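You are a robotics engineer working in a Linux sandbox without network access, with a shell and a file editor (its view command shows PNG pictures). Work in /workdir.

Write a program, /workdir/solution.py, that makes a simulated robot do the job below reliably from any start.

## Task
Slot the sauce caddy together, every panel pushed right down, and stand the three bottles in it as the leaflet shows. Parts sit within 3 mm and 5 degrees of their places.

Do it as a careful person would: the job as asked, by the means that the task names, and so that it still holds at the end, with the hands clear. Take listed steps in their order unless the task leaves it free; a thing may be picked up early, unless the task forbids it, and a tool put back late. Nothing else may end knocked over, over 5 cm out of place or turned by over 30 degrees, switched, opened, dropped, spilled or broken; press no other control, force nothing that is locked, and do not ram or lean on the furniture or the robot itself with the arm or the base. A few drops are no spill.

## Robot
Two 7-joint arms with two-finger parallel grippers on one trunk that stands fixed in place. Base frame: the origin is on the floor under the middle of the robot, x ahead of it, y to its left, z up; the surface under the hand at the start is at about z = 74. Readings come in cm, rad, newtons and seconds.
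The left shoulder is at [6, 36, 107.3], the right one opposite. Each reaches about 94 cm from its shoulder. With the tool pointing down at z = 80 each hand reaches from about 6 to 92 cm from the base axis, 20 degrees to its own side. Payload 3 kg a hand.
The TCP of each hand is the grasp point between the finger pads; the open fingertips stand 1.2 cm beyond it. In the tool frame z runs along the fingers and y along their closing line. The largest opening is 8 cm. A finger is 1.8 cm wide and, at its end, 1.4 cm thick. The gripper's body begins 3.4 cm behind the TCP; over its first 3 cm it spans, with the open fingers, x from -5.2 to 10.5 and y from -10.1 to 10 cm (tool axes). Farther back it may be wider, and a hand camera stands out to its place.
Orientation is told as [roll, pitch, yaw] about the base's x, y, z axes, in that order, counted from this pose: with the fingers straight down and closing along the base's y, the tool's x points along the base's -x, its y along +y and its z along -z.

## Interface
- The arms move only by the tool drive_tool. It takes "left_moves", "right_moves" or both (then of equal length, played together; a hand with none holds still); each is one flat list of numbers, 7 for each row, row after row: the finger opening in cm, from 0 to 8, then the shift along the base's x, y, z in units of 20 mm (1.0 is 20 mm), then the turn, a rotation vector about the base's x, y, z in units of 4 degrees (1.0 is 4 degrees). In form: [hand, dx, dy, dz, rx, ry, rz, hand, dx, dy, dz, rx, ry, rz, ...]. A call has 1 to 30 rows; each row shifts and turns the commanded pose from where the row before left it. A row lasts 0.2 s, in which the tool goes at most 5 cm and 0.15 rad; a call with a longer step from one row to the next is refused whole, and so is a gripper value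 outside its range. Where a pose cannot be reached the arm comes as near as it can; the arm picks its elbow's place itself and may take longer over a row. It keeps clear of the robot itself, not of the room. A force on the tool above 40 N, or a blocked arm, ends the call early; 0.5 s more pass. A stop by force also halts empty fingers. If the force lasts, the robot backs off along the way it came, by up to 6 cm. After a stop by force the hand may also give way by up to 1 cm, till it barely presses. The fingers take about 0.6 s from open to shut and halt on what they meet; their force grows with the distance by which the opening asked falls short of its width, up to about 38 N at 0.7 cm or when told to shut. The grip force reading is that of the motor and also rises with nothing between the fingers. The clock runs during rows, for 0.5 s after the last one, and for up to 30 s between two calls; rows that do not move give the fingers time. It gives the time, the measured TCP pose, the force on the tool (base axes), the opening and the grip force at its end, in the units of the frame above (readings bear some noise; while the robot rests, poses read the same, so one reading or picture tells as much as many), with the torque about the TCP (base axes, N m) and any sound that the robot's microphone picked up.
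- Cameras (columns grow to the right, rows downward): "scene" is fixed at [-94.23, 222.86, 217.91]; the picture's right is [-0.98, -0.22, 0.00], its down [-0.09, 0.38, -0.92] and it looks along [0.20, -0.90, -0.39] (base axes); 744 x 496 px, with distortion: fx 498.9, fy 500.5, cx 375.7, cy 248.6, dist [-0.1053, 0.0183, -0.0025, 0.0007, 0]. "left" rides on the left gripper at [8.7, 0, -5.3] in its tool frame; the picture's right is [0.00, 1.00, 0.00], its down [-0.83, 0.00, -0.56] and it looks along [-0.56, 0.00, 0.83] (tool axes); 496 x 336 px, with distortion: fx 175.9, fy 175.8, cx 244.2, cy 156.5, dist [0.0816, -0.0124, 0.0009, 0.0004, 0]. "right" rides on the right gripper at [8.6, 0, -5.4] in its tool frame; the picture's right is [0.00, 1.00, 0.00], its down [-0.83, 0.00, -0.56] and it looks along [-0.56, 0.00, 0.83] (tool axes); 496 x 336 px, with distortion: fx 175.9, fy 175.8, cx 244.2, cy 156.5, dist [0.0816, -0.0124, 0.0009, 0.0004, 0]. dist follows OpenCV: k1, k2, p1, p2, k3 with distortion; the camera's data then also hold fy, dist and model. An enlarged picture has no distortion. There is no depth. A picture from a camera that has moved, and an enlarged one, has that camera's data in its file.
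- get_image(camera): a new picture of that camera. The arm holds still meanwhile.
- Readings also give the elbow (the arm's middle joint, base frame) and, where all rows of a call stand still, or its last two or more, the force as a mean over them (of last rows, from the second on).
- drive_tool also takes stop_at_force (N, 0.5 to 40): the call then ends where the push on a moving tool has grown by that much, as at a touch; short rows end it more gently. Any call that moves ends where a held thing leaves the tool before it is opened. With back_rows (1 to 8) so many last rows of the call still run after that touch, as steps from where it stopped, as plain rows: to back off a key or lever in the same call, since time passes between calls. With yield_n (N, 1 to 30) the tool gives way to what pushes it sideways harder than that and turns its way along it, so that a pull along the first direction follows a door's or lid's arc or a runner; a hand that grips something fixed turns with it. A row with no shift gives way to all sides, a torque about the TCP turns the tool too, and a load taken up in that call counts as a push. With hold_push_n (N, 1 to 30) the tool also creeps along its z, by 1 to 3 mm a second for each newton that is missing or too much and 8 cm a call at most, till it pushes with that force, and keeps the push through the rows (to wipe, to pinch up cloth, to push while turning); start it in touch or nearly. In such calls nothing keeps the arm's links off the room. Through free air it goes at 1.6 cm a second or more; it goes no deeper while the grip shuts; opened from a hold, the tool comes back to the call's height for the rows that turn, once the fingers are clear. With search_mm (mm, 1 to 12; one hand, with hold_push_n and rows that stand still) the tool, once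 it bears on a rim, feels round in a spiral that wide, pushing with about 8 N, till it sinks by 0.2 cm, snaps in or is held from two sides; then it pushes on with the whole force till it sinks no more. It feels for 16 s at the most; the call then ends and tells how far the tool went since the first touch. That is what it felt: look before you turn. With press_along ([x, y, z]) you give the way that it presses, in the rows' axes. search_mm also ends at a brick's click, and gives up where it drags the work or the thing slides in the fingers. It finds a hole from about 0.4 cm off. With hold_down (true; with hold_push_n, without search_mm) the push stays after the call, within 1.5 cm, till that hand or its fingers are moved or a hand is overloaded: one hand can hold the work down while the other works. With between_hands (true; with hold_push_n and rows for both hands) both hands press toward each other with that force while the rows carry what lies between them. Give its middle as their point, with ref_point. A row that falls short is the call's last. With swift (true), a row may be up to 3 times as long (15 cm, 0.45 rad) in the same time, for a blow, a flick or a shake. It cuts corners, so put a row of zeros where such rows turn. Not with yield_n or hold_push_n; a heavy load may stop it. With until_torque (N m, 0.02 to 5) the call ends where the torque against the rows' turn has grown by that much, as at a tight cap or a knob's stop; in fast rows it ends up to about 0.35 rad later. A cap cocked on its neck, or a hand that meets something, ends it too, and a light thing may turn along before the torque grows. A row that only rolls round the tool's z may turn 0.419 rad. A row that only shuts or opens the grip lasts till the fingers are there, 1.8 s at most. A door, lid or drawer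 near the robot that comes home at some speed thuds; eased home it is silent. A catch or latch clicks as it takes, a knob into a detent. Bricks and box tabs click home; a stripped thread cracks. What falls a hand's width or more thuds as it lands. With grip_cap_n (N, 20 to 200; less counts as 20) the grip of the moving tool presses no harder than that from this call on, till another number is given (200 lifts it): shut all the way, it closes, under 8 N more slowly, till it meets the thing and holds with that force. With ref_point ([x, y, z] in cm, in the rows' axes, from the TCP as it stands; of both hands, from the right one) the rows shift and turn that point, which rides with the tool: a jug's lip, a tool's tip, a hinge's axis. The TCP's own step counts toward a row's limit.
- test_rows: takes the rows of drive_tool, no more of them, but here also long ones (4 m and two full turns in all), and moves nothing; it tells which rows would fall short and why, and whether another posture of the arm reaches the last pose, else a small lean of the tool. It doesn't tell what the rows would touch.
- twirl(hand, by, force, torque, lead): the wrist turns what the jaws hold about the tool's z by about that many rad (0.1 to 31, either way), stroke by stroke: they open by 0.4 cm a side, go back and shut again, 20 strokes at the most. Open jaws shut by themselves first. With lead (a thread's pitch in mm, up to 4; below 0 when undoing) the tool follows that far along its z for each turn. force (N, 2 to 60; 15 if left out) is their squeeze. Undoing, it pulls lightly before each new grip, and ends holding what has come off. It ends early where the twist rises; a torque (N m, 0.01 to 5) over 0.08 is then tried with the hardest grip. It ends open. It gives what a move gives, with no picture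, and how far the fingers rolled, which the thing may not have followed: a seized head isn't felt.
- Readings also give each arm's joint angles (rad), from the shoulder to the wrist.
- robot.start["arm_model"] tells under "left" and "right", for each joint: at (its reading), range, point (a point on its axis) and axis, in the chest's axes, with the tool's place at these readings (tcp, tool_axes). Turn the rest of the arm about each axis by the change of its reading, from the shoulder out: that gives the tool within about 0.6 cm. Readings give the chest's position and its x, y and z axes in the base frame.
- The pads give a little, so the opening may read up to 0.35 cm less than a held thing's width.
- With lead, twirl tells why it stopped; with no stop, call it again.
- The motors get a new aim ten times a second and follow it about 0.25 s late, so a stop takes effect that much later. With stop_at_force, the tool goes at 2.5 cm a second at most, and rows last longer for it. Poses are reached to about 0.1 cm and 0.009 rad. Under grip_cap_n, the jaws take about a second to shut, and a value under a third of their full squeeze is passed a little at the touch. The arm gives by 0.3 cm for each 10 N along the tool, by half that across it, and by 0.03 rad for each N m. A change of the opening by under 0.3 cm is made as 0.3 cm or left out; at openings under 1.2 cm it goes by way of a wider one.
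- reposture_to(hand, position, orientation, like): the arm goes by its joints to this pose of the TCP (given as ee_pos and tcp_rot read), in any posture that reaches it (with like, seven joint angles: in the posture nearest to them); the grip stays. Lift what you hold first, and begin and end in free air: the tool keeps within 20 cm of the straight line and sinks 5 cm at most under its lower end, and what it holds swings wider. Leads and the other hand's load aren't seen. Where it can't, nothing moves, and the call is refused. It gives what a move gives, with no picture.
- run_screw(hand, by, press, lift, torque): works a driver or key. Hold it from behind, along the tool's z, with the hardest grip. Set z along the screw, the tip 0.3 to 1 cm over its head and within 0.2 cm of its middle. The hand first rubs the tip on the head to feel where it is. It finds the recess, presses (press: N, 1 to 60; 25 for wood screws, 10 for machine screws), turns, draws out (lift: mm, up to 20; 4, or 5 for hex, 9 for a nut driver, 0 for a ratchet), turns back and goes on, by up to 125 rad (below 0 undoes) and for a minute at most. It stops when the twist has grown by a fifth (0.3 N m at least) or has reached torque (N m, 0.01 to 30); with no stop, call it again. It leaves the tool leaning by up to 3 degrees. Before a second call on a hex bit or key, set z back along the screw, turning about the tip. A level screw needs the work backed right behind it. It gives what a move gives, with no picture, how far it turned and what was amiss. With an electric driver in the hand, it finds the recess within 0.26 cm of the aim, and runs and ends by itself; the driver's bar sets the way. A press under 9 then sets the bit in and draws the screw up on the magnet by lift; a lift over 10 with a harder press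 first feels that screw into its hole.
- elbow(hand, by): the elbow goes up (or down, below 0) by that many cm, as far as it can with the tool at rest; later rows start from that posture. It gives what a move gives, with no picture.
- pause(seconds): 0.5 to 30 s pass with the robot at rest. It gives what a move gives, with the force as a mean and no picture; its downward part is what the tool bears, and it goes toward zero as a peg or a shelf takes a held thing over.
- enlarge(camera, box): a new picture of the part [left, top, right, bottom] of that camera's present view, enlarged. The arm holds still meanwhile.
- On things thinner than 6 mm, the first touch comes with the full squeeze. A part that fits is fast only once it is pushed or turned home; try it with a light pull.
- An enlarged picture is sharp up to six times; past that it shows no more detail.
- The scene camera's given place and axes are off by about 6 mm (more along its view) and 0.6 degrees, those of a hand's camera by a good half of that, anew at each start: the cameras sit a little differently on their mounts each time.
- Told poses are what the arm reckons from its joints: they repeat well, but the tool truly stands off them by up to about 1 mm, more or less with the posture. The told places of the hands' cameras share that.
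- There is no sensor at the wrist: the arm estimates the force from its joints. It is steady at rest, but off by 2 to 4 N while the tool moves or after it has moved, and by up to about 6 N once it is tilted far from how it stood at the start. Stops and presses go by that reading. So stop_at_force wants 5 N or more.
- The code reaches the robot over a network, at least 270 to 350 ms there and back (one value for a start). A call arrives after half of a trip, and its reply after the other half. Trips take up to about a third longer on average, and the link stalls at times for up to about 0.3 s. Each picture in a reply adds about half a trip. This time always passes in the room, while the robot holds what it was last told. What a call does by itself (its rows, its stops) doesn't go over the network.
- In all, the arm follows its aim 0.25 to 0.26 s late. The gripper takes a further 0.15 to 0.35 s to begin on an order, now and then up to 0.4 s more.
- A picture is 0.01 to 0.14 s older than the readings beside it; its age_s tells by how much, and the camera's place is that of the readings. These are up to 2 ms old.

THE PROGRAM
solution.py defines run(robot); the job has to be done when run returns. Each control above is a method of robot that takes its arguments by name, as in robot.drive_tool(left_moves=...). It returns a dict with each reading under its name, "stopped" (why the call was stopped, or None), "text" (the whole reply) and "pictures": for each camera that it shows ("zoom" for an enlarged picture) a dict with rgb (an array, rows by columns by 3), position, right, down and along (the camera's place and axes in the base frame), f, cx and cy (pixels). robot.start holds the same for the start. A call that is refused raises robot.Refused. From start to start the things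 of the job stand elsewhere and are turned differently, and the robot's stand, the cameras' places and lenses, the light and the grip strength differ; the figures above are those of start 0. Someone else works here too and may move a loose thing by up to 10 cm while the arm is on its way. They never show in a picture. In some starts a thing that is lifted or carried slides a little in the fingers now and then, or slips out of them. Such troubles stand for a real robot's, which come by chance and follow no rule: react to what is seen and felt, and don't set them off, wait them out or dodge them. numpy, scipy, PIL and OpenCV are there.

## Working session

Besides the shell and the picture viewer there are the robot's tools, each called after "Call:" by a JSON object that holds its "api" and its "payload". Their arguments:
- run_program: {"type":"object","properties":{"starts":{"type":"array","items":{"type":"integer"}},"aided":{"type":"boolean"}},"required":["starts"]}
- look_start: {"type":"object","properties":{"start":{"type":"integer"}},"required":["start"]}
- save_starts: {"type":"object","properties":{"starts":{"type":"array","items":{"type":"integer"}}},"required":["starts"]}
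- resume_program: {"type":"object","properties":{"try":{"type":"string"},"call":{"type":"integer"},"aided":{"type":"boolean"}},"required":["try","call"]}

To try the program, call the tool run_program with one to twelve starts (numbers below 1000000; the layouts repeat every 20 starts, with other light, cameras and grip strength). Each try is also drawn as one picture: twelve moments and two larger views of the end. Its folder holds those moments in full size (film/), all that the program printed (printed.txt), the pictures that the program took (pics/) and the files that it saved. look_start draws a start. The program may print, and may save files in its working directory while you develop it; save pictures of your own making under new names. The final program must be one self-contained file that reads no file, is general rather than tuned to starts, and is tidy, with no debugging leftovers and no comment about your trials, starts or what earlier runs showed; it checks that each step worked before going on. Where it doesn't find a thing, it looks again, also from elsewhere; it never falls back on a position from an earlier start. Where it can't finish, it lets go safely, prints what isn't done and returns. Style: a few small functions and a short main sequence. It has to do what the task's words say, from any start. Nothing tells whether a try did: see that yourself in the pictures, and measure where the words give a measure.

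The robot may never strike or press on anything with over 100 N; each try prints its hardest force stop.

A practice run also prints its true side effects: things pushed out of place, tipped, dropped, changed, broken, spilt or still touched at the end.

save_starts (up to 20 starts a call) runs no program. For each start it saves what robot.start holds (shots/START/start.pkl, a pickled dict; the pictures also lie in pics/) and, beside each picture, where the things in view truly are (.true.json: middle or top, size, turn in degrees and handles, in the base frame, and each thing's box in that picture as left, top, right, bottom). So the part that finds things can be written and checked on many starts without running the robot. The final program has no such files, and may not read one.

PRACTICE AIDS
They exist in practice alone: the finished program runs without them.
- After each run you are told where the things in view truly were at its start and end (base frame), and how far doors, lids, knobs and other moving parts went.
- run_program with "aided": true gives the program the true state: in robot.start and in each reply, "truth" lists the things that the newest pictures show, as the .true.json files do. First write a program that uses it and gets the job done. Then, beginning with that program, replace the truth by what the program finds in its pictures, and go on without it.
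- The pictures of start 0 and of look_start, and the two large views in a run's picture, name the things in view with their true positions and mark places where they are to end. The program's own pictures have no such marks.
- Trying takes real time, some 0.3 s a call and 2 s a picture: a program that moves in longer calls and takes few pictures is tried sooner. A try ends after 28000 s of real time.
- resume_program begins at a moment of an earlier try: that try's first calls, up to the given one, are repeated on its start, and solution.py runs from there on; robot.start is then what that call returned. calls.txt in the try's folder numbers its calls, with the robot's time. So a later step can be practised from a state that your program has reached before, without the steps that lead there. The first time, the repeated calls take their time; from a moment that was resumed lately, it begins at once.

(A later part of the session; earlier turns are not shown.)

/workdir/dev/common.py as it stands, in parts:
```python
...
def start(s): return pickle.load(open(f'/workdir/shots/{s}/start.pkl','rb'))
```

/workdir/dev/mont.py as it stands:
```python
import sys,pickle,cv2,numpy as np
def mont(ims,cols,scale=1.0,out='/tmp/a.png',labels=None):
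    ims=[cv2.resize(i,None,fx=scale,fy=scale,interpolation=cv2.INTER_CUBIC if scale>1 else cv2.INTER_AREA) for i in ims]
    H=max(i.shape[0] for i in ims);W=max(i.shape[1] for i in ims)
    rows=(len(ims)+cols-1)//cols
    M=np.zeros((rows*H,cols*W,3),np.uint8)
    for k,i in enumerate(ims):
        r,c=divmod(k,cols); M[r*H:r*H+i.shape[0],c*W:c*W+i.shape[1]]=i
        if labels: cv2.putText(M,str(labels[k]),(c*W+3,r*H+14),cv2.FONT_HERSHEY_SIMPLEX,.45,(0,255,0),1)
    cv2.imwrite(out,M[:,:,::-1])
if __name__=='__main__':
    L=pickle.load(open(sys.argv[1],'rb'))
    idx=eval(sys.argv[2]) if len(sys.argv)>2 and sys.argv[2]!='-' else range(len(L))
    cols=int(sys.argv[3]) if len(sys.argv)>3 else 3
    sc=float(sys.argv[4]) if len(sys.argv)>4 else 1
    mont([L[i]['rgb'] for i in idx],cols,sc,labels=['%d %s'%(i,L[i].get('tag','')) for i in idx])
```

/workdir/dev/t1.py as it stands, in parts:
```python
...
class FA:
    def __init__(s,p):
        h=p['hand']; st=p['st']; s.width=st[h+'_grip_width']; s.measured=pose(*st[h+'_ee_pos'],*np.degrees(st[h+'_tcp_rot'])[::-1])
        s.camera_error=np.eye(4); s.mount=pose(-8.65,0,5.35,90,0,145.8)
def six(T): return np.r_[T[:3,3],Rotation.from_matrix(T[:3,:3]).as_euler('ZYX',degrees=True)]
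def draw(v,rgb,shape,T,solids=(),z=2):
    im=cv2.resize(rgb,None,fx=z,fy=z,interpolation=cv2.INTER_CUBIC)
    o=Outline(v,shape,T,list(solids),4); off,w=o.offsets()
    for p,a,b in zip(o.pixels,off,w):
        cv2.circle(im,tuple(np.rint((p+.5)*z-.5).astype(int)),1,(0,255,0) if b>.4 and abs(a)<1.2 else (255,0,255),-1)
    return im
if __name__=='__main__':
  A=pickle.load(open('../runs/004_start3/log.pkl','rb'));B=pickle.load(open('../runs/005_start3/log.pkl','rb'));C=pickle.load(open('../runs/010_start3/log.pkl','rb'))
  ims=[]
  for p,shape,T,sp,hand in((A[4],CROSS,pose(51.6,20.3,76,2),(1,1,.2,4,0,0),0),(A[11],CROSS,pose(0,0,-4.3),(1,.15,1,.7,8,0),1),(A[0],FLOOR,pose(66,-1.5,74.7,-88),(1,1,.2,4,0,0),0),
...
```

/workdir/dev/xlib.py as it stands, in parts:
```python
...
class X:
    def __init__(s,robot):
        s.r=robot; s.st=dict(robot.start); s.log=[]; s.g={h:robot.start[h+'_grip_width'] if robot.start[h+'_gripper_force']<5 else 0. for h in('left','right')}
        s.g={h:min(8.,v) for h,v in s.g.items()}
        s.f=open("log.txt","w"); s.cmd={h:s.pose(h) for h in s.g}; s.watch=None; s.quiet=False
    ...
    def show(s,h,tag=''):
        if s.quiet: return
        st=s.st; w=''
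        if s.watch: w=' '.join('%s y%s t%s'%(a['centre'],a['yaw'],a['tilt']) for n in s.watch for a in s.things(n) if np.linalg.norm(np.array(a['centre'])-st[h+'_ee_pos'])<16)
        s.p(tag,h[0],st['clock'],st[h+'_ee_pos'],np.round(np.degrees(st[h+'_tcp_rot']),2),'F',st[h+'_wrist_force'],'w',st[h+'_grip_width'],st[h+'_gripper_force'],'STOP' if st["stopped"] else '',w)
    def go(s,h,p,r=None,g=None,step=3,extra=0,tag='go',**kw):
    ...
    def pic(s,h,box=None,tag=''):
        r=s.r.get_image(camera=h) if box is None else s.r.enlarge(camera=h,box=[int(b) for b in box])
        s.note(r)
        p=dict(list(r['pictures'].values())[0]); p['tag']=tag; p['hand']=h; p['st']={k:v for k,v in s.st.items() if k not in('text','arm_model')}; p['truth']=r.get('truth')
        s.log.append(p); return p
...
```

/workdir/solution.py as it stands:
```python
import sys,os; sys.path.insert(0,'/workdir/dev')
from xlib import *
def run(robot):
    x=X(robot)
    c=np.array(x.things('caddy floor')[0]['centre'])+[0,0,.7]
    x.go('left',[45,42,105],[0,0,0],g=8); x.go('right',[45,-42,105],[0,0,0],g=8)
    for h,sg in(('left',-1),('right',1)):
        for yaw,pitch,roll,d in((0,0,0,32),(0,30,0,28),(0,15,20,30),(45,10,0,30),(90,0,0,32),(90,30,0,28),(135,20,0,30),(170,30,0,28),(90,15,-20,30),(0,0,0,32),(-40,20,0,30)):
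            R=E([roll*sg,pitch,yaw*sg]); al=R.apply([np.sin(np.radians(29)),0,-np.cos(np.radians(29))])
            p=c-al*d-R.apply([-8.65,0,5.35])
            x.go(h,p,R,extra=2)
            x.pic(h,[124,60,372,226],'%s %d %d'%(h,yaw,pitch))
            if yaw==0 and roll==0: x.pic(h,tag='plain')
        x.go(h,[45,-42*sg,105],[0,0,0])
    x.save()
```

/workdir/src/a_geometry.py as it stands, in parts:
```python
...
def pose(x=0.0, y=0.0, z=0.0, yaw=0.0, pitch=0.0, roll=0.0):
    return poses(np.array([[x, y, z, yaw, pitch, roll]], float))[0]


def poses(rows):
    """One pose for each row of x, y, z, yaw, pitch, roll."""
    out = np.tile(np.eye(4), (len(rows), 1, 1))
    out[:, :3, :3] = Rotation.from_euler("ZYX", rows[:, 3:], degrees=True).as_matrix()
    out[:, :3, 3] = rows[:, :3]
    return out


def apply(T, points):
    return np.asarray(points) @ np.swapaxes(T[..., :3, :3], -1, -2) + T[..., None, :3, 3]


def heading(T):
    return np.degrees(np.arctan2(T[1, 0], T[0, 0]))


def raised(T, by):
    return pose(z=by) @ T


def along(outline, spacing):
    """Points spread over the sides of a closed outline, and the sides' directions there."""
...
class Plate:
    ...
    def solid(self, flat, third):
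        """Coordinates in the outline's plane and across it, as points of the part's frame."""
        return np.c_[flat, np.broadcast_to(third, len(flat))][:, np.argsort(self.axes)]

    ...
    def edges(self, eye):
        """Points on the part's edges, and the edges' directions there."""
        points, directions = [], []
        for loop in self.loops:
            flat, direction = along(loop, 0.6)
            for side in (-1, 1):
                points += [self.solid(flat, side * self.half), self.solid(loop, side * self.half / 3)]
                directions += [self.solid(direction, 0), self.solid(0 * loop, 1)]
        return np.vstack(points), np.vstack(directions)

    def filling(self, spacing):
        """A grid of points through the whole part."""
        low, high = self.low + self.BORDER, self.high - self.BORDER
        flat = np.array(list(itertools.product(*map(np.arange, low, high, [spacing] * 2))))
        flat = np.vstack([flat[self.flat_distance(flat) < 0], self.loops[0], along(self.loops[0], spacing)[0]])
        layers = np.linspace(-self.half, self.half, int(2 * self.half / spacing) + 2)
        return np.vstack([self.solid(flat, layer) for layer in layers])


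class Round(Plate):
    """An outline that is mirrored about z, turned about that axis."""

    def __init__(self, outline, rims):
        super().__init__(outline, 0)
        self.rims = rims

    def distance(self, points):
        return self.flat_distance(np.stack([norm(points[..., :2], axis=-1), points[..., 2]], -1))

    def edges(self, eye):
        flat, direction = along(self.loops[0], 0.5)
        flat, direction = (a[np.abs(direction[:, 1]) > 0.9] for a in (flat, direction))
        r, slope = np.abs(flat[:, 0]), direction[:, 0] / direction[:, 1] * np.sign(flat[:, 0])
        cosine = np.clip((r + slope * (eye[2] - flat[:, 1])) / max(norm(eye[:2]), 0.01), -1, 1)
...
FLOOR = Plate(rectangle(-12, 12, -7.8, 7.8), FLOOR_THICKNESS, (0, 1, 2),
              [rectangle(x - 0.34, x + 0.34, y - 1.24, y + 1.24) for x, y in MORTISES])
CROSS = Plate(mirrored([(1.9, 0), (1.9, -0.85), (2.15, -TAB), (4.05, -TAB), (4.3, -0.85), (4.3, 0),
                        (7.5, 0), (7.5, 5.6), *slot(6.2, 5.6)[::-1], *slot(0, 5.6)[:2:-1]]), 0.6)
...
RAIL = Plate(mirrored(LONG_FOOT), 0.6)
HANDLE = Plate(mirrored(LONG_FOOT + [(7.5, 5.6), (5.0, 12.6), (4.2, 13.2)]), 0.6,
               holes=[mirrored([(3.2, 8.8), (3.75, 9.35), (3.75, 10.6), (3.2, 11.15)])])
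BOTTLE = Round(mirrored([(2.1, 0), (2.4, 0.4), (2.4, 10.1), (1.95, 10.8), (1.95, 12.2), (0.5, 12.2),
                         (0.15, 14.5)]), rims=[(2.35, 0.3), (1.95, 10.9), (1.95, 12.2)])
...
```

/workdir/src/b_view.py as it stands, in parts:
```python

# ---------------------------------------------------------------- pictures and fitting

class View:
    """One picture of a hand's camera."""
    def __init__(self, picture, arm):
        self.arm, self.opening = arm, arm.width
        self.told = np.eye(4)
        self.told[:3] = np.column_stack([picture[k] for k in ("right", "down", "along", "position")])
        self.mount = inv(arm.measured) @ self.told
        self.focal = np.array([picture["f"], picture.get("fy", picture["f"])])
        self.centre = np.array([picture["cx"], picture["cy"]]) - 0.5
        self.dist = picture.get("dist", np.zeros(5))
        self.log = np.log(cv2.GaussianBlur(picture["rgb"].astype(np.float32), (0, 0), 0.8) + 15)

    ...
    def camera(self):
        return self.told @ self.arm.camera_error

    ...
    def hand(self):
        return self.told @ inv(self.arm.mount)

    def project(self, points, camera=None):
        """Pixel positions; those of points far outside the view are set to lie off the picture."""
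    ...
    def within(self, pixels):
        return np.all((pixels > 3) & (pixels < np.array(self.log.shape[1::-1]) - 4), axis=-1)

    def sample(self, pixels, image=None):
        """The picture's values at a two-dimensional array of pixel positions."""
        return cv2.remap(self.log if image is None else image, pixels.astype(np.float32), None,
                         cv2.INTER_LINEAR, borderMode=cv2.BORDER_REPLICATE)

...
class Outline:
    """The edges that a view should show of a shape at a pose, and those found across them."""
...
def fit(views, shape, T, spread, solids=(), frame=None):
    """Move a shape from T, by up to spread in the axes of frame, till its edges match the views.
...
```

View /tmp/a.png

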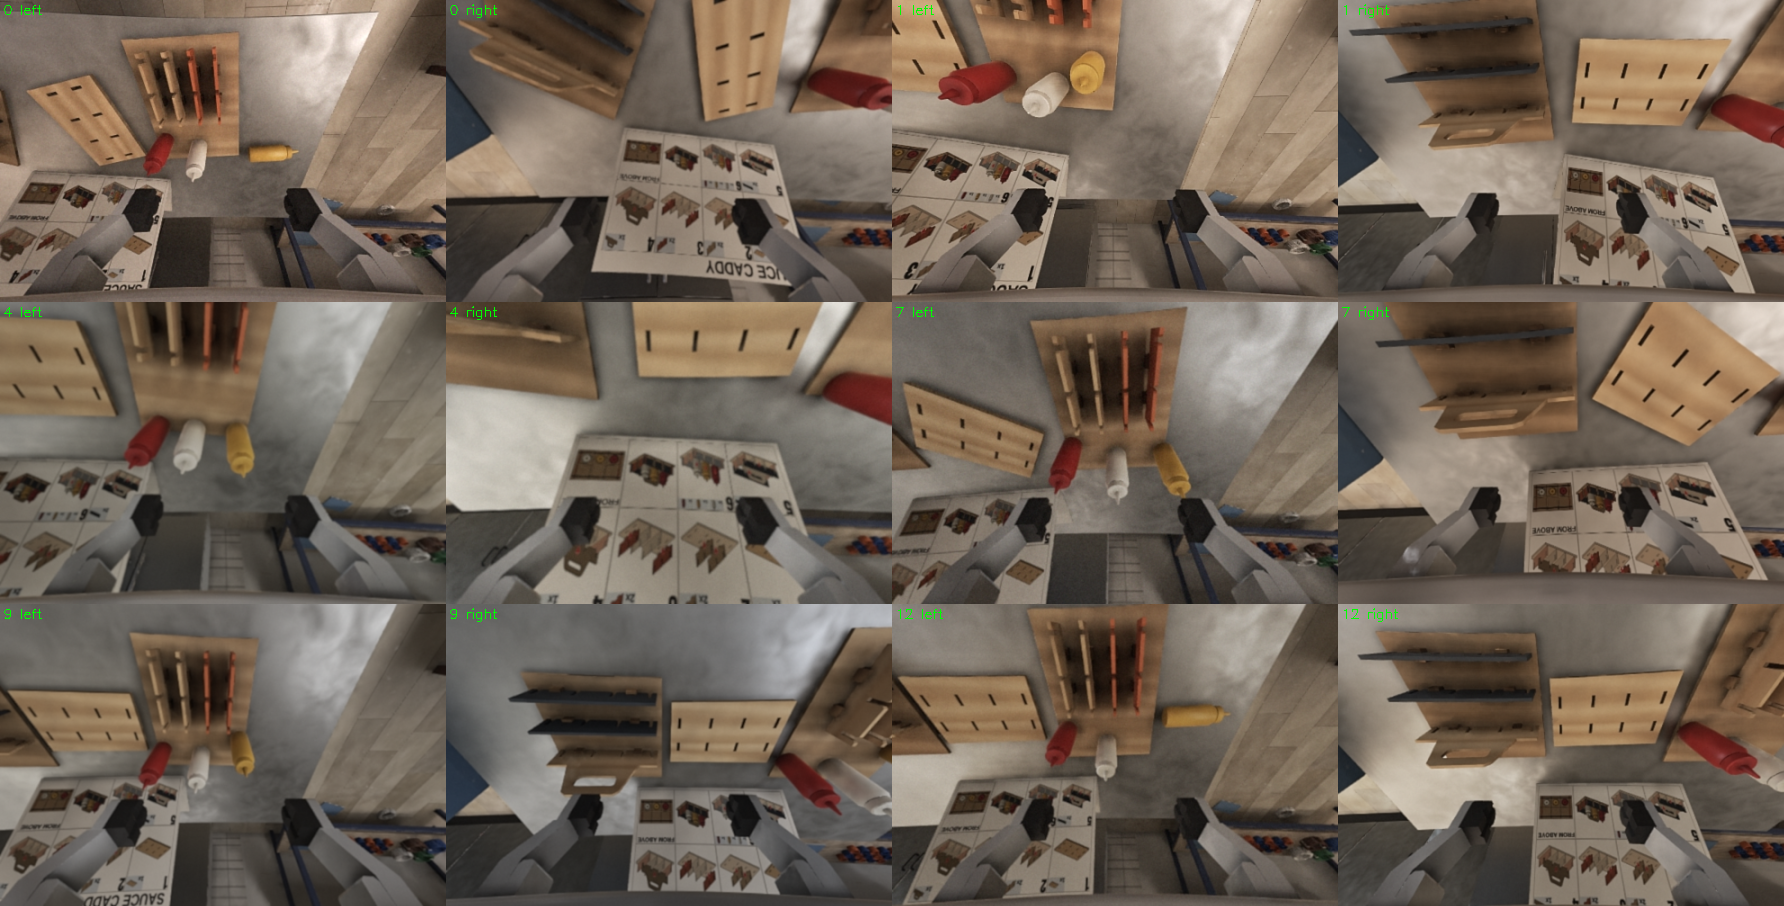

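```bash
cd /workdir; cat > src/c_arm.py <<'E'
# ---------------------------------------------------------------- the arms

class Trouble(Exception):
    """A step did not work."""


class Arm:
    """One arm: where it was told to go, where it is, and its camera."""

    def __init__(self, robot, side):
        self.robot, self.side, self.outward = robot, side, 1 if side == "left" else -1
        self.note(robot.start)
        self.aim, self.opening = self.measured, 8.0
        self.camera_error, self.mounts, self.wood = np.eye(4), [], None

    @property
    def mount(self):
        return pose(*np.median(self.mounts, axis=0))

    def note(self, reply):
        self.measured = pose(*reply[self.side + "_ee_pos"], *np.degrees(reply[self.side + "_tcp_rot"])[::-1])
        self.width = reply[self.side + "_grip_width"]
        self.force = np.array(reply[self.side + "_wrist_force"])

    def unwound(self, T):
        """The pose as six numbers, with its yaw in the wrist's range."""
        values, middle = six(T), -60 * self.outward
        values[3] = (values[3] - middle + 180) % 360 - 180 + middle
        return values

    def rows(self, goals, step, turn):
        """The rows that lead from the present aim through the goals."""
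        stops, way = [self.unwound(T) for T in (self.aim, *goals)], [self.unwound(self.aim)]
        for a, b in zip(stops, stops[1:]):
            count = max(1, norm(b[:3] - a[:3]) / step, np.abs(b[3:] - a[3:]).sum() / turn)
            way += list(np.linspace(a, b, int(np.ceil(count)) + 1)[1:])
        way = poses(np.array(way))
        turns = Rotation.from_matrix(way[1:, :3, :3] @ inv(way[:-1, :3, :3])).as_rotvec(degrees=True)
        return np.c_[np.full(len(turns), self.opening), np.diff(way[:, :3, 3], axis=0) / 2, turns / 4]

    def reaches(self, *goals):
        reply = self.robot.test_rows(**{self.side + "_moves": self.rows(goals, 40, 60).ravel().tolist()})
        return "every row is in reach" in reply

    def drive(self, *goals, step=3.5, **options):
        """Go through the goals, and tell whether nothing stopped the hand."""
        rows = self.rows(goals, step, 8)
        for first in range(0, len(rows), 30):
            reply = self.robot.drive_tool(**{self.side + "_moves": rows[first:first + 30].ravel().tolist()}, **options)
            self.note(reply)
            if reply["stopped"]:
                self.aim = self.measured
                return False
        self.aim = goals[-1]
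        return True

    def go(self, *goals, **options):
        """Go through free air, and make up for an end that falls wide."""
        for _ in range(3):
            if not self.drive(*goals, **options):
                raise Trouble(f"the {self.side} hand was stopped on its way")
            shift, turn = apart(self.measured, goals[-1])
            if shift < 0.15 and turn < 0.7:
                return
            self.aim, goals = self.measured, goals[-1:]
        raise Trouble(f"the {self.side} hand does not get where it should")

    def travel(self, goal, height):
        """Go up to the height, across, and down to the goal."""
        self.go(*[raised(T, max(0, height - T[2, 3])) for T in (self.aim, goal)], goal)

    def grip(self, opening):
        self.opening = opening
        self.drive(*[self.aim] * 4)

    def look(self):
        picture = self.robot.get_image(camera=self.side)["pictures"][self.side]
        view = View(picture, self)
        self.mounts.append(six(inv(self.measured) @ view.told))
        return view

    def park(self):
        self.travel(pose(45, 44 * self.outward, 105), 105)


E
python3 - <<'E'
import re
p='/workdir/src/a_geometry.py'; s=open(p).read()
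s=s.replace('''def heading(T):
    return np.degrees(np.arctan2(T[1, 0], T[0, 0]))
''','''def six(T):
    """The x, y, z, yaw, pitch and roll of a pose."""
    return np.r_[T[:3, 3], np.degrees([np.arctan2(T[1, 0], T[0, 0]), -np.arcsin(np.clip(T[2, 0], -1, 1)),
                                       np.arctan2(T[2, 1], T[2, 2])])]


def apart(A, B):
    """The distance and the angle between two poses."""
    return norm(A[:3, 3] - B[:3, 3]), np.degrees(Rotation.from_matrix(A[:3, :3].T @ B[:3, :3]).magnitude())
''')
open(p,'w').write(s)
p='/workdir/src/b_view.py'; s=open(p).read()
s=s.replace("        self.mount = inv(arm.measured) @ self.told\n","")
open(p,'w').write(s.rstrip()+"\n\n\n")
E
cat > dev/hook.py <<'E'


# ======================= development harness (not part of the final program)
import pickle as _pk, time as _tm, traceback as _tb
np.set_printoptions(precision=2, suppress=True, linewidth=220)
_LOG = None; _PICS = []; _TRUE = {}; _CLK = [0]; _N = [0]
def dbg(*a):
    global _LOG
    if _LOG is None: _LOG = open("log.txt", "w")
    print("%d|%.0f" % (_N[0], _CLK[0]), *[six(x) if isinstance(x, np.ndarray) and x.shape == (4, 4) else round(float(x), 2) if isinstance(x, (float, np.floating)) else x for x in a], file=_LOG, flush=True)
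def _things(r):
    t = r.get("truth")
    return [] if not t else t["things"] if isinstance(t, dict) else t
class _Rec:
    def __init__(s, robot):
        s._r = robot; s.start = robot.start; s.Refused = robot.Refused; s.st = {}
        s._note(robot.start)
    def _note(s, r):
        s.st.update({k: v for k, v in r.items() if k not in ("pictures", "text", "arm_model", "truth")})
        _CLK[0] = s.st.get("clock", 0)
    def __getattr__(s, name):
        f = getattr(s._r, name)
        def call(**kw):
            r = f(**kw); _N[0] += 1
            if name == "test_rows":
                if "every row is in reach" not in r: dbg("  test_rows:", r["text"][:230].replace("\n", " "))
                return r
            s._note(r)
            if name == "get_image":
                p = dict(r["pictures"][kw["camera"]]); p.update(hand=kw["camera"], st=dict(s.st), truth=_things(r), tag="c%d" % _N[0])
                _PICS.append(p); dbg("  pic", len(_PICS) - 1, kw["camera"])
            else:
                for h in ("left", "right"):
                    if h + "_moves" in kw or kw.get("hand") == h:
                        extra = {k: v for k, v in kw.items() if not k.endswith("_moves")}
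                        dbg("  ", name[:5], h[0], len(kw.get(h + "_moves", [])) // 7, extra or "", np.array(r[h + "_ee_pos"]), np.degrees(r[h + "_tcp_rot"])[::-1], "F", r[h + "_wrist_force"], "w", r[h + "_grip_width"], r[h + "_gripper_force"], ("STOP " + str(r["stopped"])[:90]) if r["stopped"] else "", [(k, v) for k, v in r.items() if "sound" in k or "heard" in k] or "")
            return r
        return call
_run = run
def run(robot):
    t = _tm.time(); c = _tm.process_time()
    try:
        _run(_Rec(robot))
    except Exception:
        dbg(_tb.format_exc()); print(_tb.format_exc()[-600:])
    finally:
        _pk.dump(_PICS, open("log.pkl", "wb"))
        dbg("real %.0f s cpu %.0f s" % (_tm.time() - t, _tm.process_time() - c))
E
cat > /tmp/survey.py <<'E'
import sys; sys.path.insert(0,'/workdir/dev')
def run(robot):
    t=robot.start['truth']; t=t['things'] if isinstance(t,dict) else t
    c=[a for a in t if a['name']=='caddy floor'][0]['centre']
    L,R=Arm(robot,'left'),Arm(robot,'right')
    L.park()
    for a in (R,L):
        s=a.outward
        for x,y in ((62,36),(50,10)):
            a.travel(pose(x,y*s,107,0,10),100); a.look()
        for dx,dy,z,yaw,pitch in ((-10,-2,96,15,-15),(3,0,98,-45,25),(0,4,96,-90,0),(-4,0,96,0,0),(-4,13,96,0,0)):
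            a.go(pose(c[0]+dx,c[1]+dy*s,z,yaw*s,pitch)); a.look()
        a.park()
E
cat src/a_geometry.py src/b_view.py src/c_arm.py /tmp/survey.py dev/hook.py > solution.py; python3 -c "import ast;ast.parse(open('solution.py').read())"
```

```text
(no output)
```

Call:
{"api": "run_program", "payload": {"starts": [0,4,16], "aided": true}}

```text
start 0: the program ran to its end; ended at 59 s after 36 calls; force stops 0; side effects: none; picture: runs/012_start0/film.png
truly, at the start (base frame, cm): caddy floor middle [63.0, -0.6, 74.7], turned 14.0 degrees; end panel middle [51.0, 32.4, 78.2], turned -86.0 degrees; divider panel middle [51.6, 23.2, 78.2], turned -86.0 degrees; divider panel middle [51.9, 18.6, 78.2], turned -86.0 degrees; end panel middle [51.3, 27.8, 78.2], turned -86.0 degrees; side rail middle [50.6, -29.5, 77.7], turned -117.0 degrees; side rail middle [56.0, -32.2, 77.7], turned -117.0 degrees; handle panel middle [63.1, -35.8, 81.5], turned -117.0 degrees; ketchup bottle middle [66.9, 17.2, 82.1], turned 51.0 degrees; mustard bottle middle [71.0, 49.0, 76.4], turned 5.0 degrees; mayonnaise bottle middle [68.9, 26.6, 82.1], turned -86.0 degrees; sauce caddy leaflet middle [91.3, -6.9, 87.3], turned -97.0 degrees; caddy divider board middle [58.0, 25.9, 75.4], turned -86.0 degrees; caddy rail board middle [59.5, -34.0, 75.2], turned -117.0 degrees
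truly, at the end (base frame, cm): caddy floor middle [63.0, -0.6, 74.7], turned 14.0 degrees; end panel middle [51.0, 32.4, 78.2], turned -86.0 degrees; divider panel middle [51.6, 23.2, 78.2], turned -86.0 degrees; divider panel middle [51.9, 18.6, 78.2], turned -86.0 degrees; end panel middle [51.3, 27.8, 78.2], turned -86.0 degrees; side rail middle [50.6, -29.5, 77.7], turned -117.0 degrees; side rail middle [56.0, -32.2, 77.7], turned -117.0 degrees; handle panel middle [63.1, -35.8, 81.5], turned -117.0 degrees; ketchup bottle middle [66.9, 17.2, 82.1], turned 51.0 degrees; mustard bottle middle [71.0, 49.0, 76.4], turned 5.0 degrees; mayonnaise bottle middle [68.9, 26.6, 82.1], turned -86.0 degrees; caddy rail board middle [59.5, -34.0, 75.2], turned -117.0 degrees; caddy divider board middle [58.0, 25.9, 75.4], turned -86.0 degrees

start 4: the program ran to its end; ended at 58 s after 35 calls; force stops 0; side effects: none; picture: runs/012_start4/film.png
truly, at the start (base frame, cm): caddy floor middle [54.2, -6.5, 74.7], turned -91.0 degrees; end panel middle [44.9, 30.8, 78.2], turned -96.0 degrees; divider panel middle [43.9, 21.6, 78.2], turned -96.0 degrees; divider panel middle [43.5, 17.1, 78.2], turned -96.0 degrees; end panel middle [44.4, 26.2, 78.2], turned -96.0 degrees; side rail middle [42.0, -36.5, 77.7], turned -96.0 degrees; side rail middle [48.0, -37.1, 77.7], turned -96.0 degrees; handle panel middle [55.9, -37.9, 81.5], turned -96.0 degrees; ketchup bottle middle [64.2, 14.1, 82.1], turned 85.0 degrees; mustard bottle middle [65.9, 31.3, 82.1], turned 158.0 degrees; mayonnaise bottle middle [65.2, 21.7, 82.1], turned 27.0 degrees; sauce caddy leaflet middle [84.2, -12.2, 87.3], turned -93.0 degrees; caddy divider board middle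 [50.7, 23.2, 75.4], turned -96.0 degrees; caddy rail board middle [52.0, -37.5, 75.2], turned -96.0 degrees
truly, at the end (base frame, cm): caddy floor middle [54.2, -6.5, 74.7], turned -91.0 degrees; end panel middle [44.9, 30.8, 78.2], turned -96.0 degrees; divider panel middle [43.9, 21.6, 78.2], turned -96.0 degrees; divider panel middle [43.5, 17.1, 78.2], turned -96.0 degrees; end panel middle [44.4, 26.2, 78.2], turned -96.0 degrees; side rail middle [42.0, -36.5, 77.7], turned -96.0 degrees; side rail middle [48.0, -37.1, 77.7], turned -96.0 degrees; handle panel middle [55.9, -37.9, 81.5], turned -96.0 degrees; ketchup bottle middle [64.2, 14.1, 82.1], turned 85.0 degrees; mustard bottle middle [65.9, 31.3, 82.1], turned 158.0 degrees; mayonnaise bottle middle [65.2, 21.7, 82.1], turned 27.0 degrees; caddy rail board middle [52.0, -37.5, 75.2], turned -96.0 degrees; caddy divider board middle [50.7, 23.2, 75.4], turned -96.0 degrees

start 16: the program ran to its end; ended at 55 s after 32 calls; force stops 0; side effects: none; picture: runs/012_start16/film.png
truly, at the start (base frame, cm): caddy floor middle [49.8, -14.1, 74.7], turned -99.0 degrees; end panel middle [36.9, 20.4, 78.2], turned -88.0 degrees; divider panel middle [37.1, 11.2, 78.2], turned -88.0 degrees; divider panel middle [37.2, 6.6, 78.2], turned -88.0 degrees; end panel middle [37.0, 15.8, 78.2], turned -88.0 degrees; side rail middle [36.4, -41.6, 77.7], turned -90.0 degrees; side rail middle [42.4, -41.6, 77.7], turned -90.0 degrees; handle panel middle [50.4, -41.6, 81.5], turned -90.0 degrees; ketchup bottle middle [58.4, 4.3, 82.1], turned 178.0 degrees; mustard bottle middle [69.3, 25.9, 76.4], turned 92.0 degrees; mayonnaise bottle middle [54.5, 13.9, 82.1], turned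 -88.0 degrees; caddy divider board middle [43.5, 13.6, 75.4], turned -88.0 degrees; sauce caddy leaflet middle [75.2, -13.5, 87.3], turned -91.0 degrees; caddy rail board middle [46.4, -41.6, 75.2], turned -90.0 degrees
truly, at the end (base frame, cm): caddy floor middle [49.8, -14.1, 74.7], turned -99.0 degrees; end panel middle [36.9, 20.4, 78.2], turned -88.0 degrees; divider panel middle [37.1, 11.2, 78.2], turned -88.0 degrees; divider panel middle [37.2, 6.6, 78.2], turned -88.0 degrees; end panel middle [37.0, 15.8, 78.2], turned -88.0 degrees; side rail middle [36.4, -41.6, 77.7], turned -90.0 degrees; side rail middle [42.4, -41.6, 77.7], turned -90.0 degrees; handle panel middle [50.4, -41.6, 81.5], turned -90.0 degrees; ketchup bottle middle [58.4, 4.3, 82.1], turned 178.0 degrees; mustard bottle middle [69.3, 25.9, 76.4], turned 92.0 degrees; mayonnaise bottle middle [54.5, 13.9, 82.1], turned -88.0 degrees; caddy rail board middle [46.4, -41.6, 75.2], turned -90.0 degrees; caddy divider board middle [43.5, 13.6, 75.4], turned -88.0 degrees
```

```bash
cd /workdir; cut -c1-150 runs/012_start16/log.txt | grep -v pic | head -24; tail -1 runs/012_start16/log.txt; python3 dev/mont.py runs/012_start16/log.pkl - 4 0.9
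```

```text
1|3    drive l 11  [ 44.98  44.05 105.  ] [-0.11  0.   -0.11] F [1.0, -1.9, -0.5] w 7.99 0.0  
2|5    drive r 6  [ 62.   -35.99 106.99] [ 0.    9.8  -0.11] F [0.4, -1.5, -1.2] w 7.99 0.0  
4|8    drive r 11  [ 50.    -9.98 106.98] [ 0.   10.03  0.  ] F [-0.3, -1.4, 0.0] w 7.99 0.1  
6|11    drive r 5  [ 39.77 -12.08  95.97] [-15.01 -14.9    0.23] F [-0.1, 0.0, -0.2] w 7.99 0.2  
8|15    drive r 13  [ 52.82 -13.99  97.91] [44.92 24.87  0.11] F [0.9, -1.1, 1.8] w 7.99 0.1  
10|18    drive r 9  [ 49.85 -18.01  96.02] [90.01 -0.11 -0.17] F [2.3, -0.6, 0.8] w 7.99 0.1  
12|22    drive r 12  [ 45.91 -14.    96.  ] [-0.11 -0.23  0.  ] F [0.9, -1.6, -1.0] w 7.99 0.1  
14|24    drive r 4  [ 45.86 -27.03  95.96] [ 0.29 -0.17  0.23] F [-0.7, -0.9, -0.8] w 7.99 0.0  
16|27    drive r 9  [ 45.09 -43.91 104.99] [ 0.23 -0.11  0.11] F [0.7, 1.3, -0.6] w 7.99 0.1  
17|30    drive l 8  [ 61.98  36.05 106.91] [-0.29 10.2   0.  ] F [-0.7, -1.4, -0.9] w 7.99 0.0  
19|33    drive l 11  [ 50.    10.02 106.96] [-0.29 10.08  0.11] F [-1.2, -1.1, 1.2] w 7.99 0.1  
21|36    drive l 9  [ 39.8  -16.09  95.97] [ 14.95 -15.01  -0.11] F [0.7, 0.1, 2.0] w 7.99 0.1  
23|41    drive l 13  [ 52.87 -14.12  97.9 ] [-45.03  25.32   0.  ] F [-0.7, -1.8, 1.2] w 7.99 0.1  
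25|44    drive l 9  [ 49.92 -10.13  95.99] [-90.07   0.    -0.11] F [-0.3, -0.6, 1.4] w 7.99 0.0  
27|48    drive l 12  [ 45.91 -14.08  95.94] [ 0.11  0.   -0.29] F [0.9, 0.0, 1.6] w 7.99 0.0  
29|50    drive l 4  [45.86 -1.06 95.98] [-0.11  0.   -0.52] F [1.1, -0.2, 0.6] w 7.99 0.1  
31|54    drive l 17  [ 45.18  44.06 104.91] [-0.11  0.11  0.  ] F [1.2, -1.6, 0.5] w 7.99 0.1  
32|55    drive l 1  [ 45.02  43.94 105.1 ] [-0.11  0.11  0.  ] F [2.0, -2.8, 0.1] w 7.99 0.0  
32|55 real 33 s cpu 0 s
32|55 real 33 s cpu 0 s
```

View /tmp/a.png

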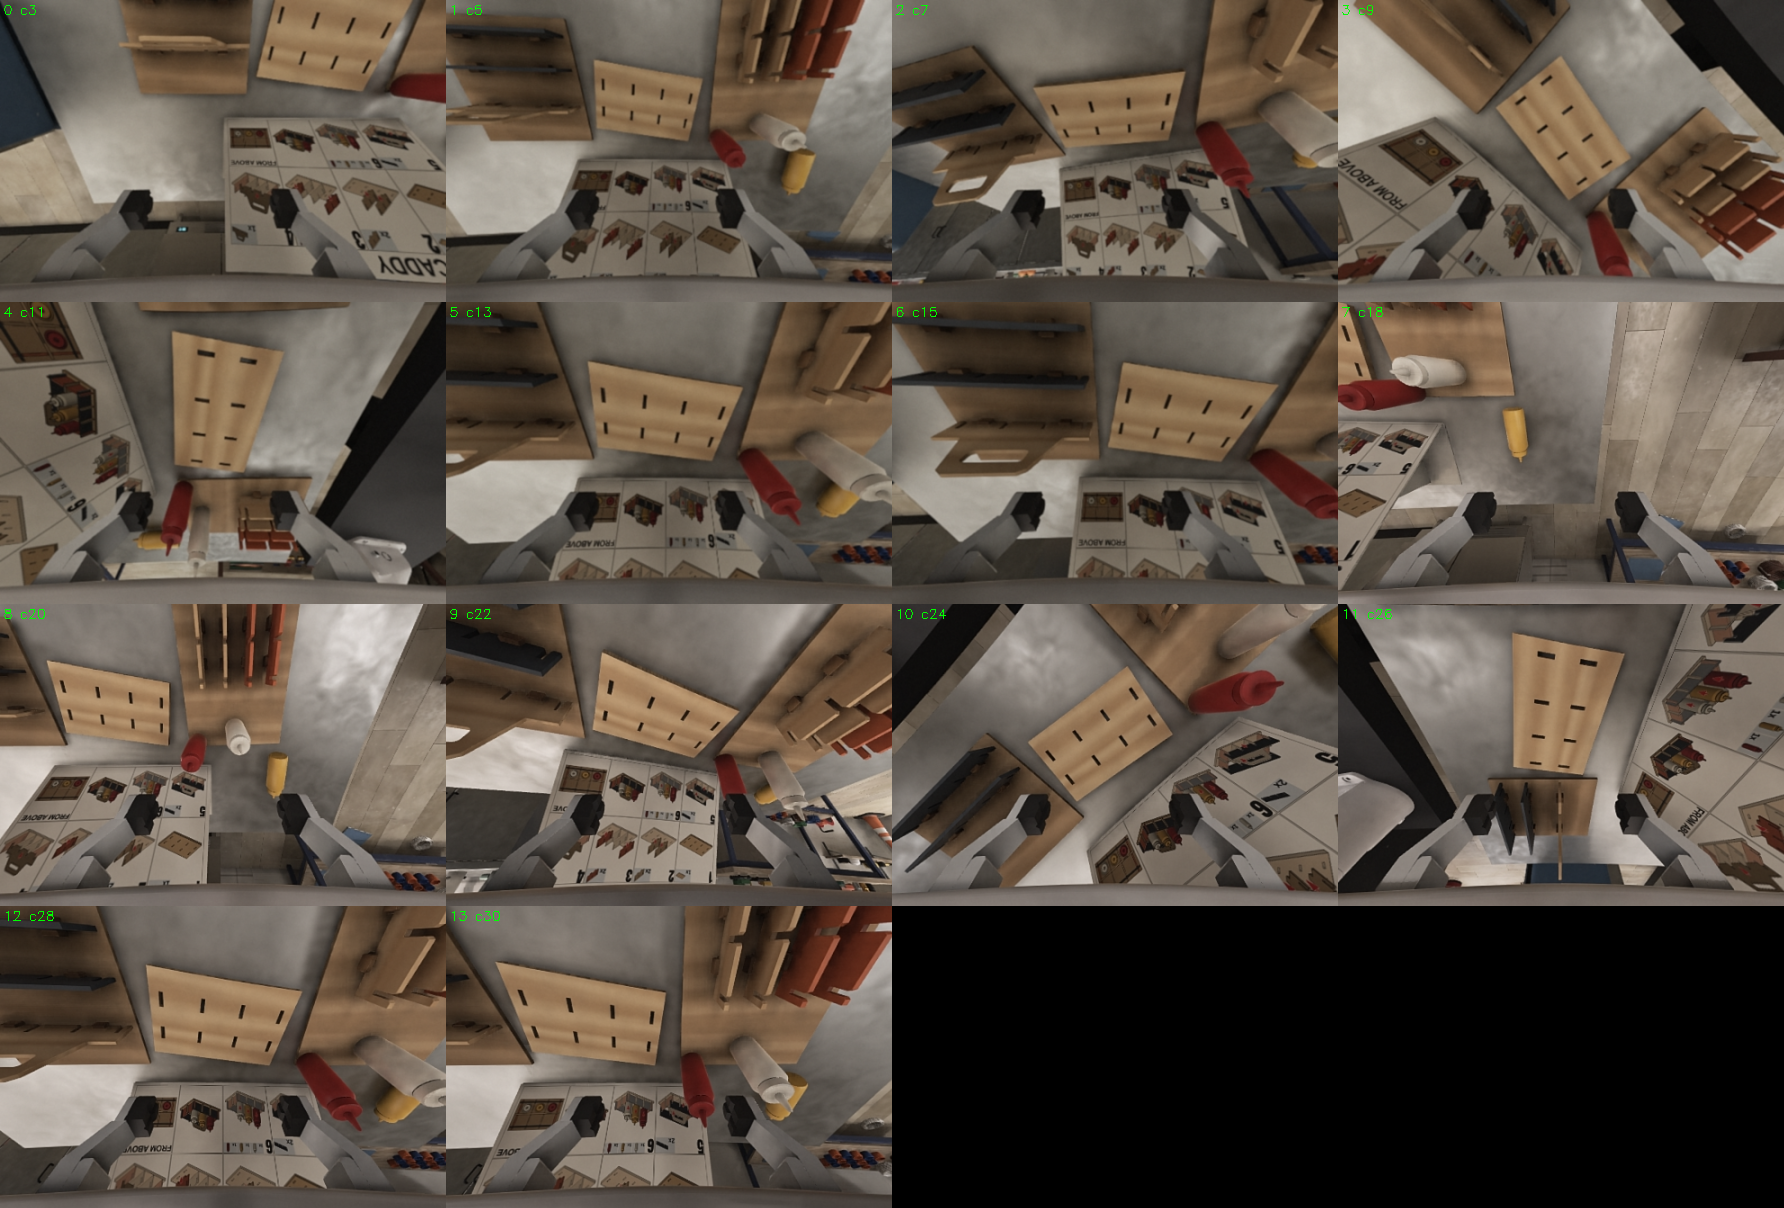

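```bash
cd /workdir; python3 - <<'E'
p='/workdir/src/a_geometry.py'; s=open(p).read()
s=s.replace('''        return np.vstack(points), np.vstack(directions)


def rectangle''','''        return np.vstack(points), np.vstack(directions)

    def filling(self, spacing):
        flat = self.solid(along(self.loops[0], spacing)[0], 0)
        return np.vstack([apply(pose(yaw=turn), flat) for turn in range(0, 180, 20)])


class Group:
    """Several solids (pairs of shape and pose) taken as one shape."""

    def __init__(self, solids):
        self.solids = solids

    def distance(self, points):
        return distance(self.solids, points)

    def edges(self, eye):
        each = [(T, *shape.edges(apply(inv(T), eye)[0])) for shape, T in self.solids]
        return np.vstack([apply(T, p) for T, p, _ in each]), np.vstack([d @ T[:3, :3].T for T, _, d in each])

    def filling(self, spacing):
        return np.vstack([apply(T, shape.filling(spacing)) for shape, T in self.solids])


def rectangle''')
s=s.rstrip()+"\n\n\n"
open(p,'w').write(s)
E
cat > src/b2_search.py <<'E'
def calibrate(arm, views, floor):
    """Find how the camera sits on its mount from views of the floor, and return the floor's pose."""
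    seen_at = [fit([view], FLOOR, floor, (1.2, 1.2, 0.6, 2, 1, 1))[0] for view in views]
    values = np.r_[six(arm.camera_error), six(floor)[:4]]
    for _ in range(3):
        outlines = [Outline(view, FLOOR, T, [], 4) for view, T in zip(views, seen_at)]
        found = [(o, apply(inv(T), o.points), *o.offsets()) for o, T in zip(outlines, seen_at)]

        def misses(q):
            error, T = pose(*q[:6]), pose(*q[6:])
            return np.concatenate([q[:6]] + [
                weights * (((o.view.project(apply(T, points), o.view.told @ error) - o.pixels) * o.normals).sum(1) - offsets)
                for o, points, offsets, weights in found])

        values = least_squares(misses, values, loss="cauchy", f_scale=0.5).x
        arm.camera_error, seen_at = pose(*values[:6]), [pose(*values[6:])] * len(views)
    return seen_at[0]


def oriented(image, contrast):
    """The directions of an image's edges as doubled angles, of length one where they are strong."""
    gx, gy = (np.atleast_3d(cv2.Sobel(image, -1, *d, scale=0.25)) for d in ((1, 0), (0, 1)))
    xx, yy, xy = (gx * gx).sum(2), (gy * gy).sum(2), (gx * gy).sum(2)
    return np.dstack([xx - yy, 2 * xy]) / (xx + yy + contrast ** 2)[..., None]


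def level_grid(low, high, z):
    x, y = np.meshgrid(*map(np.arange, low, high, [GRID] * 2))
    return np.dstack([x, y, np.full(x.shape, z)])


def overlay(views, grid):
    """The edges and the tint that the views show, on average, at the points of a level grid."""
    total, weights = 0, 1e-6
    for view in views:
        pixels, rays = view.project(grid), grid - view.camera[:3, 3]
        image = view.sample(pixels)
        weight = (view.within(pixels) * view.clear(pixels) * -rays[..., 2] / norm(rays, axis=2) ** 2)[..., None]
        total, weights = total + weight * np.dstack([oriented(image, 0.1), view.tint(image)]), weights + weight
    return (total / weights).astype(np.float32)


def candidates(views, shape, rest, levels, tint, turns, low, high, count=6):
    """The likeliest poses of a shape that rests like the pose rest, anywhere from low to high.

    Its level sections at the given heights are matched, at each turn, with the overlaid views.
    """
    radius = np.ceil(np.abs(apply(rest, shape.filling(2))[:, :2]).max()) + 1.5
    grids = [level_grid(np.array(low) - radius, np.array(high) + radius, z) for z in levels]
    layers = [overlay(views, grid) for grid in grids]
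    scores = []
    for turn in turns:
        edges = colour = 0
        for z, layer in zip(levels, layers):
            gap = shape.distance(apply(inv(pose(yaw=turn) @ rest), level_grid([-radius] * 2, [radius + 0.01] * 2, z)))
            inside = cv2.GaussianBlur((gap < 0.01).astype(np.float32), (0, 0), 0.7)
            kernel = oriented(inside, 0.4)
            edges += cv2.matchTemplate(layer[..., :2].copy(), kernel / (kernel ** 2).sum(), cv2.TM_CCORR)
            colour += cv2.matchTemplate(likeness(layer[..., 2:], tint), inside / inside.sum(), cv2.TM_CCORR)
        scores.append(edges * colour / len(levels) ** 2)
    best, turn = np.max(scores, axis=0), np.argmax(scores, axis=0)
    rows, columns = np.nonzero(best == cv2.dilate(best, np.ones((11, 11))))
    order = np.argsort(-best[rows, columns])[:count]
    return [(pose(low[0] + c * GRID, low[1] + r * GRID, 0, turns[turn[r, c]]) @ rest, best[r, c])
            for r, c in zip(rows[order], columns[order])]


GRID = 0.2
E
cat > dev/off.py <<'E'
import pickle,sys,time,glob
_src=''.join(open('/workdir/src/'+f).read() for f in ('a_geometry.py','b_view.py','b2_search.py'))
exec(_src)
sys.path.insert(0,'/workdir/dev')
from mont import mont
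np.set_printoptions(precision=2,suppress=True,linewidth=200)
class FA:
    def __init__(s,h): s.side=h; s.camera_error=np.eye(4); s.mounts=[]; s.wood=None
    @property
    def mount(s): return pose(*np.median(s.mounts,axis=0))
def load(run):
    L=pickle.load(open(glob.glob('/workdir/runs/'+run+'*/log.pkl')[0] if not run.endswith('.pkl') else run,'rb')); arms={h:FA(h) for h in('left','right')}; V=[]
    for p in L:
        h=p['hand']; a=arms[h]; st=p['st']; a.width=st[h+'_grip_width']; a.measured=pose(*st[h+'_ee_pos'],*np.degrees(st[h+'_tcp_rot'])[::-1])
        v=View(p,a); v.p=p; v.m=a.measured; a.mounts.append(six(inv(a.measured)@v.told)); V.append(v)
    return V,arms
def draw(v,shape,T,solids=(),z=2,im=None):
    if im is None: im=cv2.resize(v.p['rgb'],None,fx=z,fy=z,interpolation=cv2.INTER_CUBIC)
    o=Outline(v,shape,T,list(solids),4)
    if len(o.points)==0: return im
    off,w=o.offsets()
    for p,a,b in zip(o.pixels,off,w):
        cv2.circle(im,tuple(np.rint((p+.5)*z-.5).astype(int)),1,(0,255,0) if b>.4 and abs(a)<1.2 else (255,0,255),-1)
    return im
def true_parts(V):
    D={}
    for v in V:
        for t in v.p['truth']: D[(t['name'],tuple(np.round(t['centre'],0)))]=t
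    return list(D.values())
def true_pose(t):
    n=t['name']; c=t['centre']; y=t['yaw']
    if n=='caddy floor': return FLOOR,pose(*c,y)
    if n in('divider panel','end panel'): return CROSS,pose(c[0],c[1],c[2]-2.25,y+90)
    if n=='side rail': return RAIL,pose(c[0],c[1],c[2]-2.8,y)
    if n=='handle panel': return HANDLE,pose(c[0],c[1],c[2]-6.6,y)
    if 'bottle' in n and t['tilt']<10: return BOTTLE,pose(c[0],c[1],c[2]-7.25)
    return None,None
E
cat > dev/t2.py <<'E'
from off import *
for run in ('012_start0','012_start4','012_start16'):
    V,arms=load(run); T=true_parts(V)
    F=[true_pose(t)[1] for t in T if t['name']=='caddy floor'][0]
    for h,vs in(('right',V[2:7]),('left',V[9:14])):
        t=time.time(); f=calibrate(arms[h],vs,F@pose(.3,-.3,0,1))
        print(run,h,six(arms[h].camera_error),six(f)[:4],six(F)[:4],'%.1fs'%(time.time()-t),[round(fit([v],FLOOR,f,[.01]*6)[1],2) for v in vs])
        print('    per view',np.array([six(fit([v],FLOOR,f,[.3,.3,0,1,0,0])[0])[[0,1,3]]-six(f)[[0,1,3]] for v in vs]).T.round(2).tolist())
        print('    mount',np.mean(arms[h].mounts,0),np.std(arms[h].mounts,0))
    for t in T:
        sh,P=true_pose(t)
        if sh is None: continue
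        pts=apply(P,{FLOOR:[(x,y,.7) for x in(-7,0,7) for y in(-5,0,5)],CROSS:[(x,0,5.6) for x in(-4,-3,-2,2,3,4)],RAIL:[(x,0,5.6) for x in(-8,-4,-2,2,4,8)],HANDLE:[(x,0,13.2) for x in(-3,-2,0,2,3)],BOTTLE:[(0,0,z) for z in(3,5,7,9,11)]}[sh])
        out=[]
        for vs in(V[:7],V[7:]):
            c=[v.sample(v.project(pts)[None])[0][v.within(v.project(pts))] for v in vs]; c=np.vstack(c)
            if len(c): out.append(np.median(np.c_[c[:,0]-c[:,1],c[:,2]-c[:,1],c[:,1]],axis=0))
        print('  ',t['name'],*out)
E
cd dev; python3 t2.py
```

```text
012_start0 right [-0.06 -0.32  0.81 -0.3  -0.01 -0.3 ] [62.96 -0.59 74.55 14.3 ] [63.  -0.6 74.7 14. ] 1.0s [0.91, 0.88, 0.76, 0.93, 0.88]
    per view [[-0.01, -0.02, 0.01, 0.01, 0.01], [-0.0, 0.0, 0.0, -0.01, 0.0], [-0.0, -0.07, -0.02, -0.03, 0.06]]
    mount [ -8.68   0.01   5.34  90.01   0.   145.84] [0.01 0.04 0.02 0.09 0.1  0.07]
012_start0 left [-0.11  0.16  0.21 -0.    0.11  0.22] [63.09 -0.42 74.62 14.59] [63.  -0.6 74.7 14. ] 0.9s [0.94, 0.95, 0.78, 0.95, 0.79]
    per view [[0.02, 0.02, -0.01, -0.01, -0.0], [-0.02, -0.0, -0.0, 0.02, 0.01], [-0.0, -0.02, 0.08, -0.03, -0.0]]
    mount [ -8.6    0.06   5.34  90.03   0.01 145.83] [0.07 0.05 0.04 0.03 0.08 0.03]
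   caddy floor [ 0.24 -0.29  4.89] [ 0.26 -0.3   4.94]
   end panel [ 0.19 -0.09  5.08] [ 0.51 -0.25  4.72]
   divider panel [ 0.23 -0.24  4.87] [ 0.24 -0.27  5.05]
   divider panel [ 0.21 -0.25  4.91] [ 0.23 -0.27  5.06]
   end panel [ 0.46 -0.21  4.63] [ 0.52 -0.26  4.71]
   side rail [ 0.05 -0.02  4.08] [ 0.05 -0.01  4.15]
   side rail [ 0.15 -0.11  4.09] [ 0.06 -0.    4.06]
   handle panel [ 0.15 -0.16  4.88] [ 0.17 -0.15  4.76]
   ketchup bottle [ 0.86 -0.07  3.68] [ 0.89 -0.09  3.73]
   mayonnaise bottle [ 0.2  -0.11  4.65] [ 0.21 -0.12  4.69]
012_start4 right [-0.22  0.16  0.95 -0.08  0.07  0.23] [ 54.3   -6.48  74.72 -90.27] [ 54.2  -6.5  74.7 -91. ] 0.9s [0.86, 0.89, 0.89, 0.81, 0.85]
    per view [[-0.02, 0.01, -0.01, 0.05, -0.01], [0.06, -0.02, 0.01, 0.02, -0.04], [0.02, -0.09, -0.01, 0.06, 0.12]]
    mount [ -8.62  -0.01   5.37  90.05   0.02 145.83] [0.03 0.03 0.01 0.08 0.05 0.06]
012_start4 left [-0.23 -0.08 -0.06  0.08 -0.59  0.47] [ 54.21  -6.64  74.68 -90.59] [ 54.2  -6.5  74.7 -91. ] 0.9s [0.88, 0.88, 0.91, 0.85, 0.83]
    per view [[-0.0, -0.0, -0.0, 0.02, -0.0], [-0.03, 0.01, -0.0, -0.01, 0.03], [-0.1, -0.04, -0.05, 0.07, 0.18]]
    mount [ -8.71  -0.09   5.33  90.1    0.06 145.82] [0.07 0.05 0.02 0.11 0.08 0.05]
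   caddy floor [ 0.18 -0.29  5.  ] [ 0.17 -0.28  4.92]
   end panel [ 0.18 -0.09  5.05] [ 0.34 -0.21  4.81]
   divider panel [ 0.18 -0.25  4.95] [ 0.17 -0.25  4.91]
   divider panel [ 0.18 -0.25  4.93] [ 0.17 -0.25  4.85]
   end panel [ 0.44 -0.24  4.7 ] [ 0.45 -0.25  4.63]
   side rail [0.   0.   4.34] [0.01 0.   4.44]
   side rail [ 0.   -0.    4.21] [0.01 0.   4.34]
   handle panel [ 0.16 -0.25  4.96] [ 0.1  -0.12  4.86]
   ketchup bottle [ 0.88 -0.07  3.88] [ 0.87 -0.07  3.76]
   mustard bottle [ 0.26 -0.58  4.76] [ 0.26 -0.59  4.66]
   mayonnaise bottle [ 0.13 -0.1   4.71] [ 0.08 -0.09  4.8 ]
012_start16 right [ 0.51  0.01 -0.61 -0.05  0.14  0.46] [ 49.83 -14.07  74.74 -98.76] [ 49.8 -14.1  74.7 -99. ] 0.9s [0.87, 0.91, 0.92, 0.87, 0.89]
    per view [[-0.0, -0.01, 0.01, -0.0, 0.01], [-0.01, 0.01, -0.0, -0.01, 0.01], [0.07, -0.07, 0.07, -0.05, -0.06]]
    mount [ -8.63   0.03   5.36  89.89  -0.01 145.82] [0.03 0.04 0.02 0.11 0.1  0.06]
012_start16 left [ 0.12 -0.08 -0.4  -0.05  0.16  0.3 ] [ 49.88 -14.12  74.66 -98.92] [ 49.8 -14.1  74.7 -99. ] 0.9s [0.91, 0.91, 0.94, 0.87, 0.88]
    per view [[0.02, 0.03, -0.01, -0.01, -0.01], [-0.02, 0.01, -0.0, 0.01, 0.0], [-0.05, -0.01, 0.03, -0.05, 0.06]]
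    mount [ -8.62  -0.09   5.36  89.91  -0.04 145.78] [0.03 0.04 0.04 0.07 0.09 0.06]
   caddy floor [ 0.21 -0.3   4.84] [ 0.21 -0.28  4.94]
   end panel [ 0.49 -0.25  4.48] [ 0.48 -0.27  4.67]
   divider panel [ 0.21 -0.27  4.77] [ 0.21 -0.24  4.95]
   divider panel [ 0.2  -0.27  4.86] [ 0.2  -0.25  4.98]
   end panel [ 0.51 -0.27  4.41] [ 0.5  -0.26  4.66]
   side rail [ 0.01 -0.02  4.1 ] [ 0.03 -0.    4.31]
   side rail [ 0.02 -0.01  4.07] [ 0.03 -0.01  4.21]
   handle panel [ 0.18 -0.25  4.76] [ 0.14 -0.15  4.85]
   ketchup bottle [ 0.88 -0.09  3.67] [ 0.87 -0.08  3.73]
   mayonnaise bottle [ 0.09 -0.13  4.82] [ 0.1  -0.1   4.92]
```

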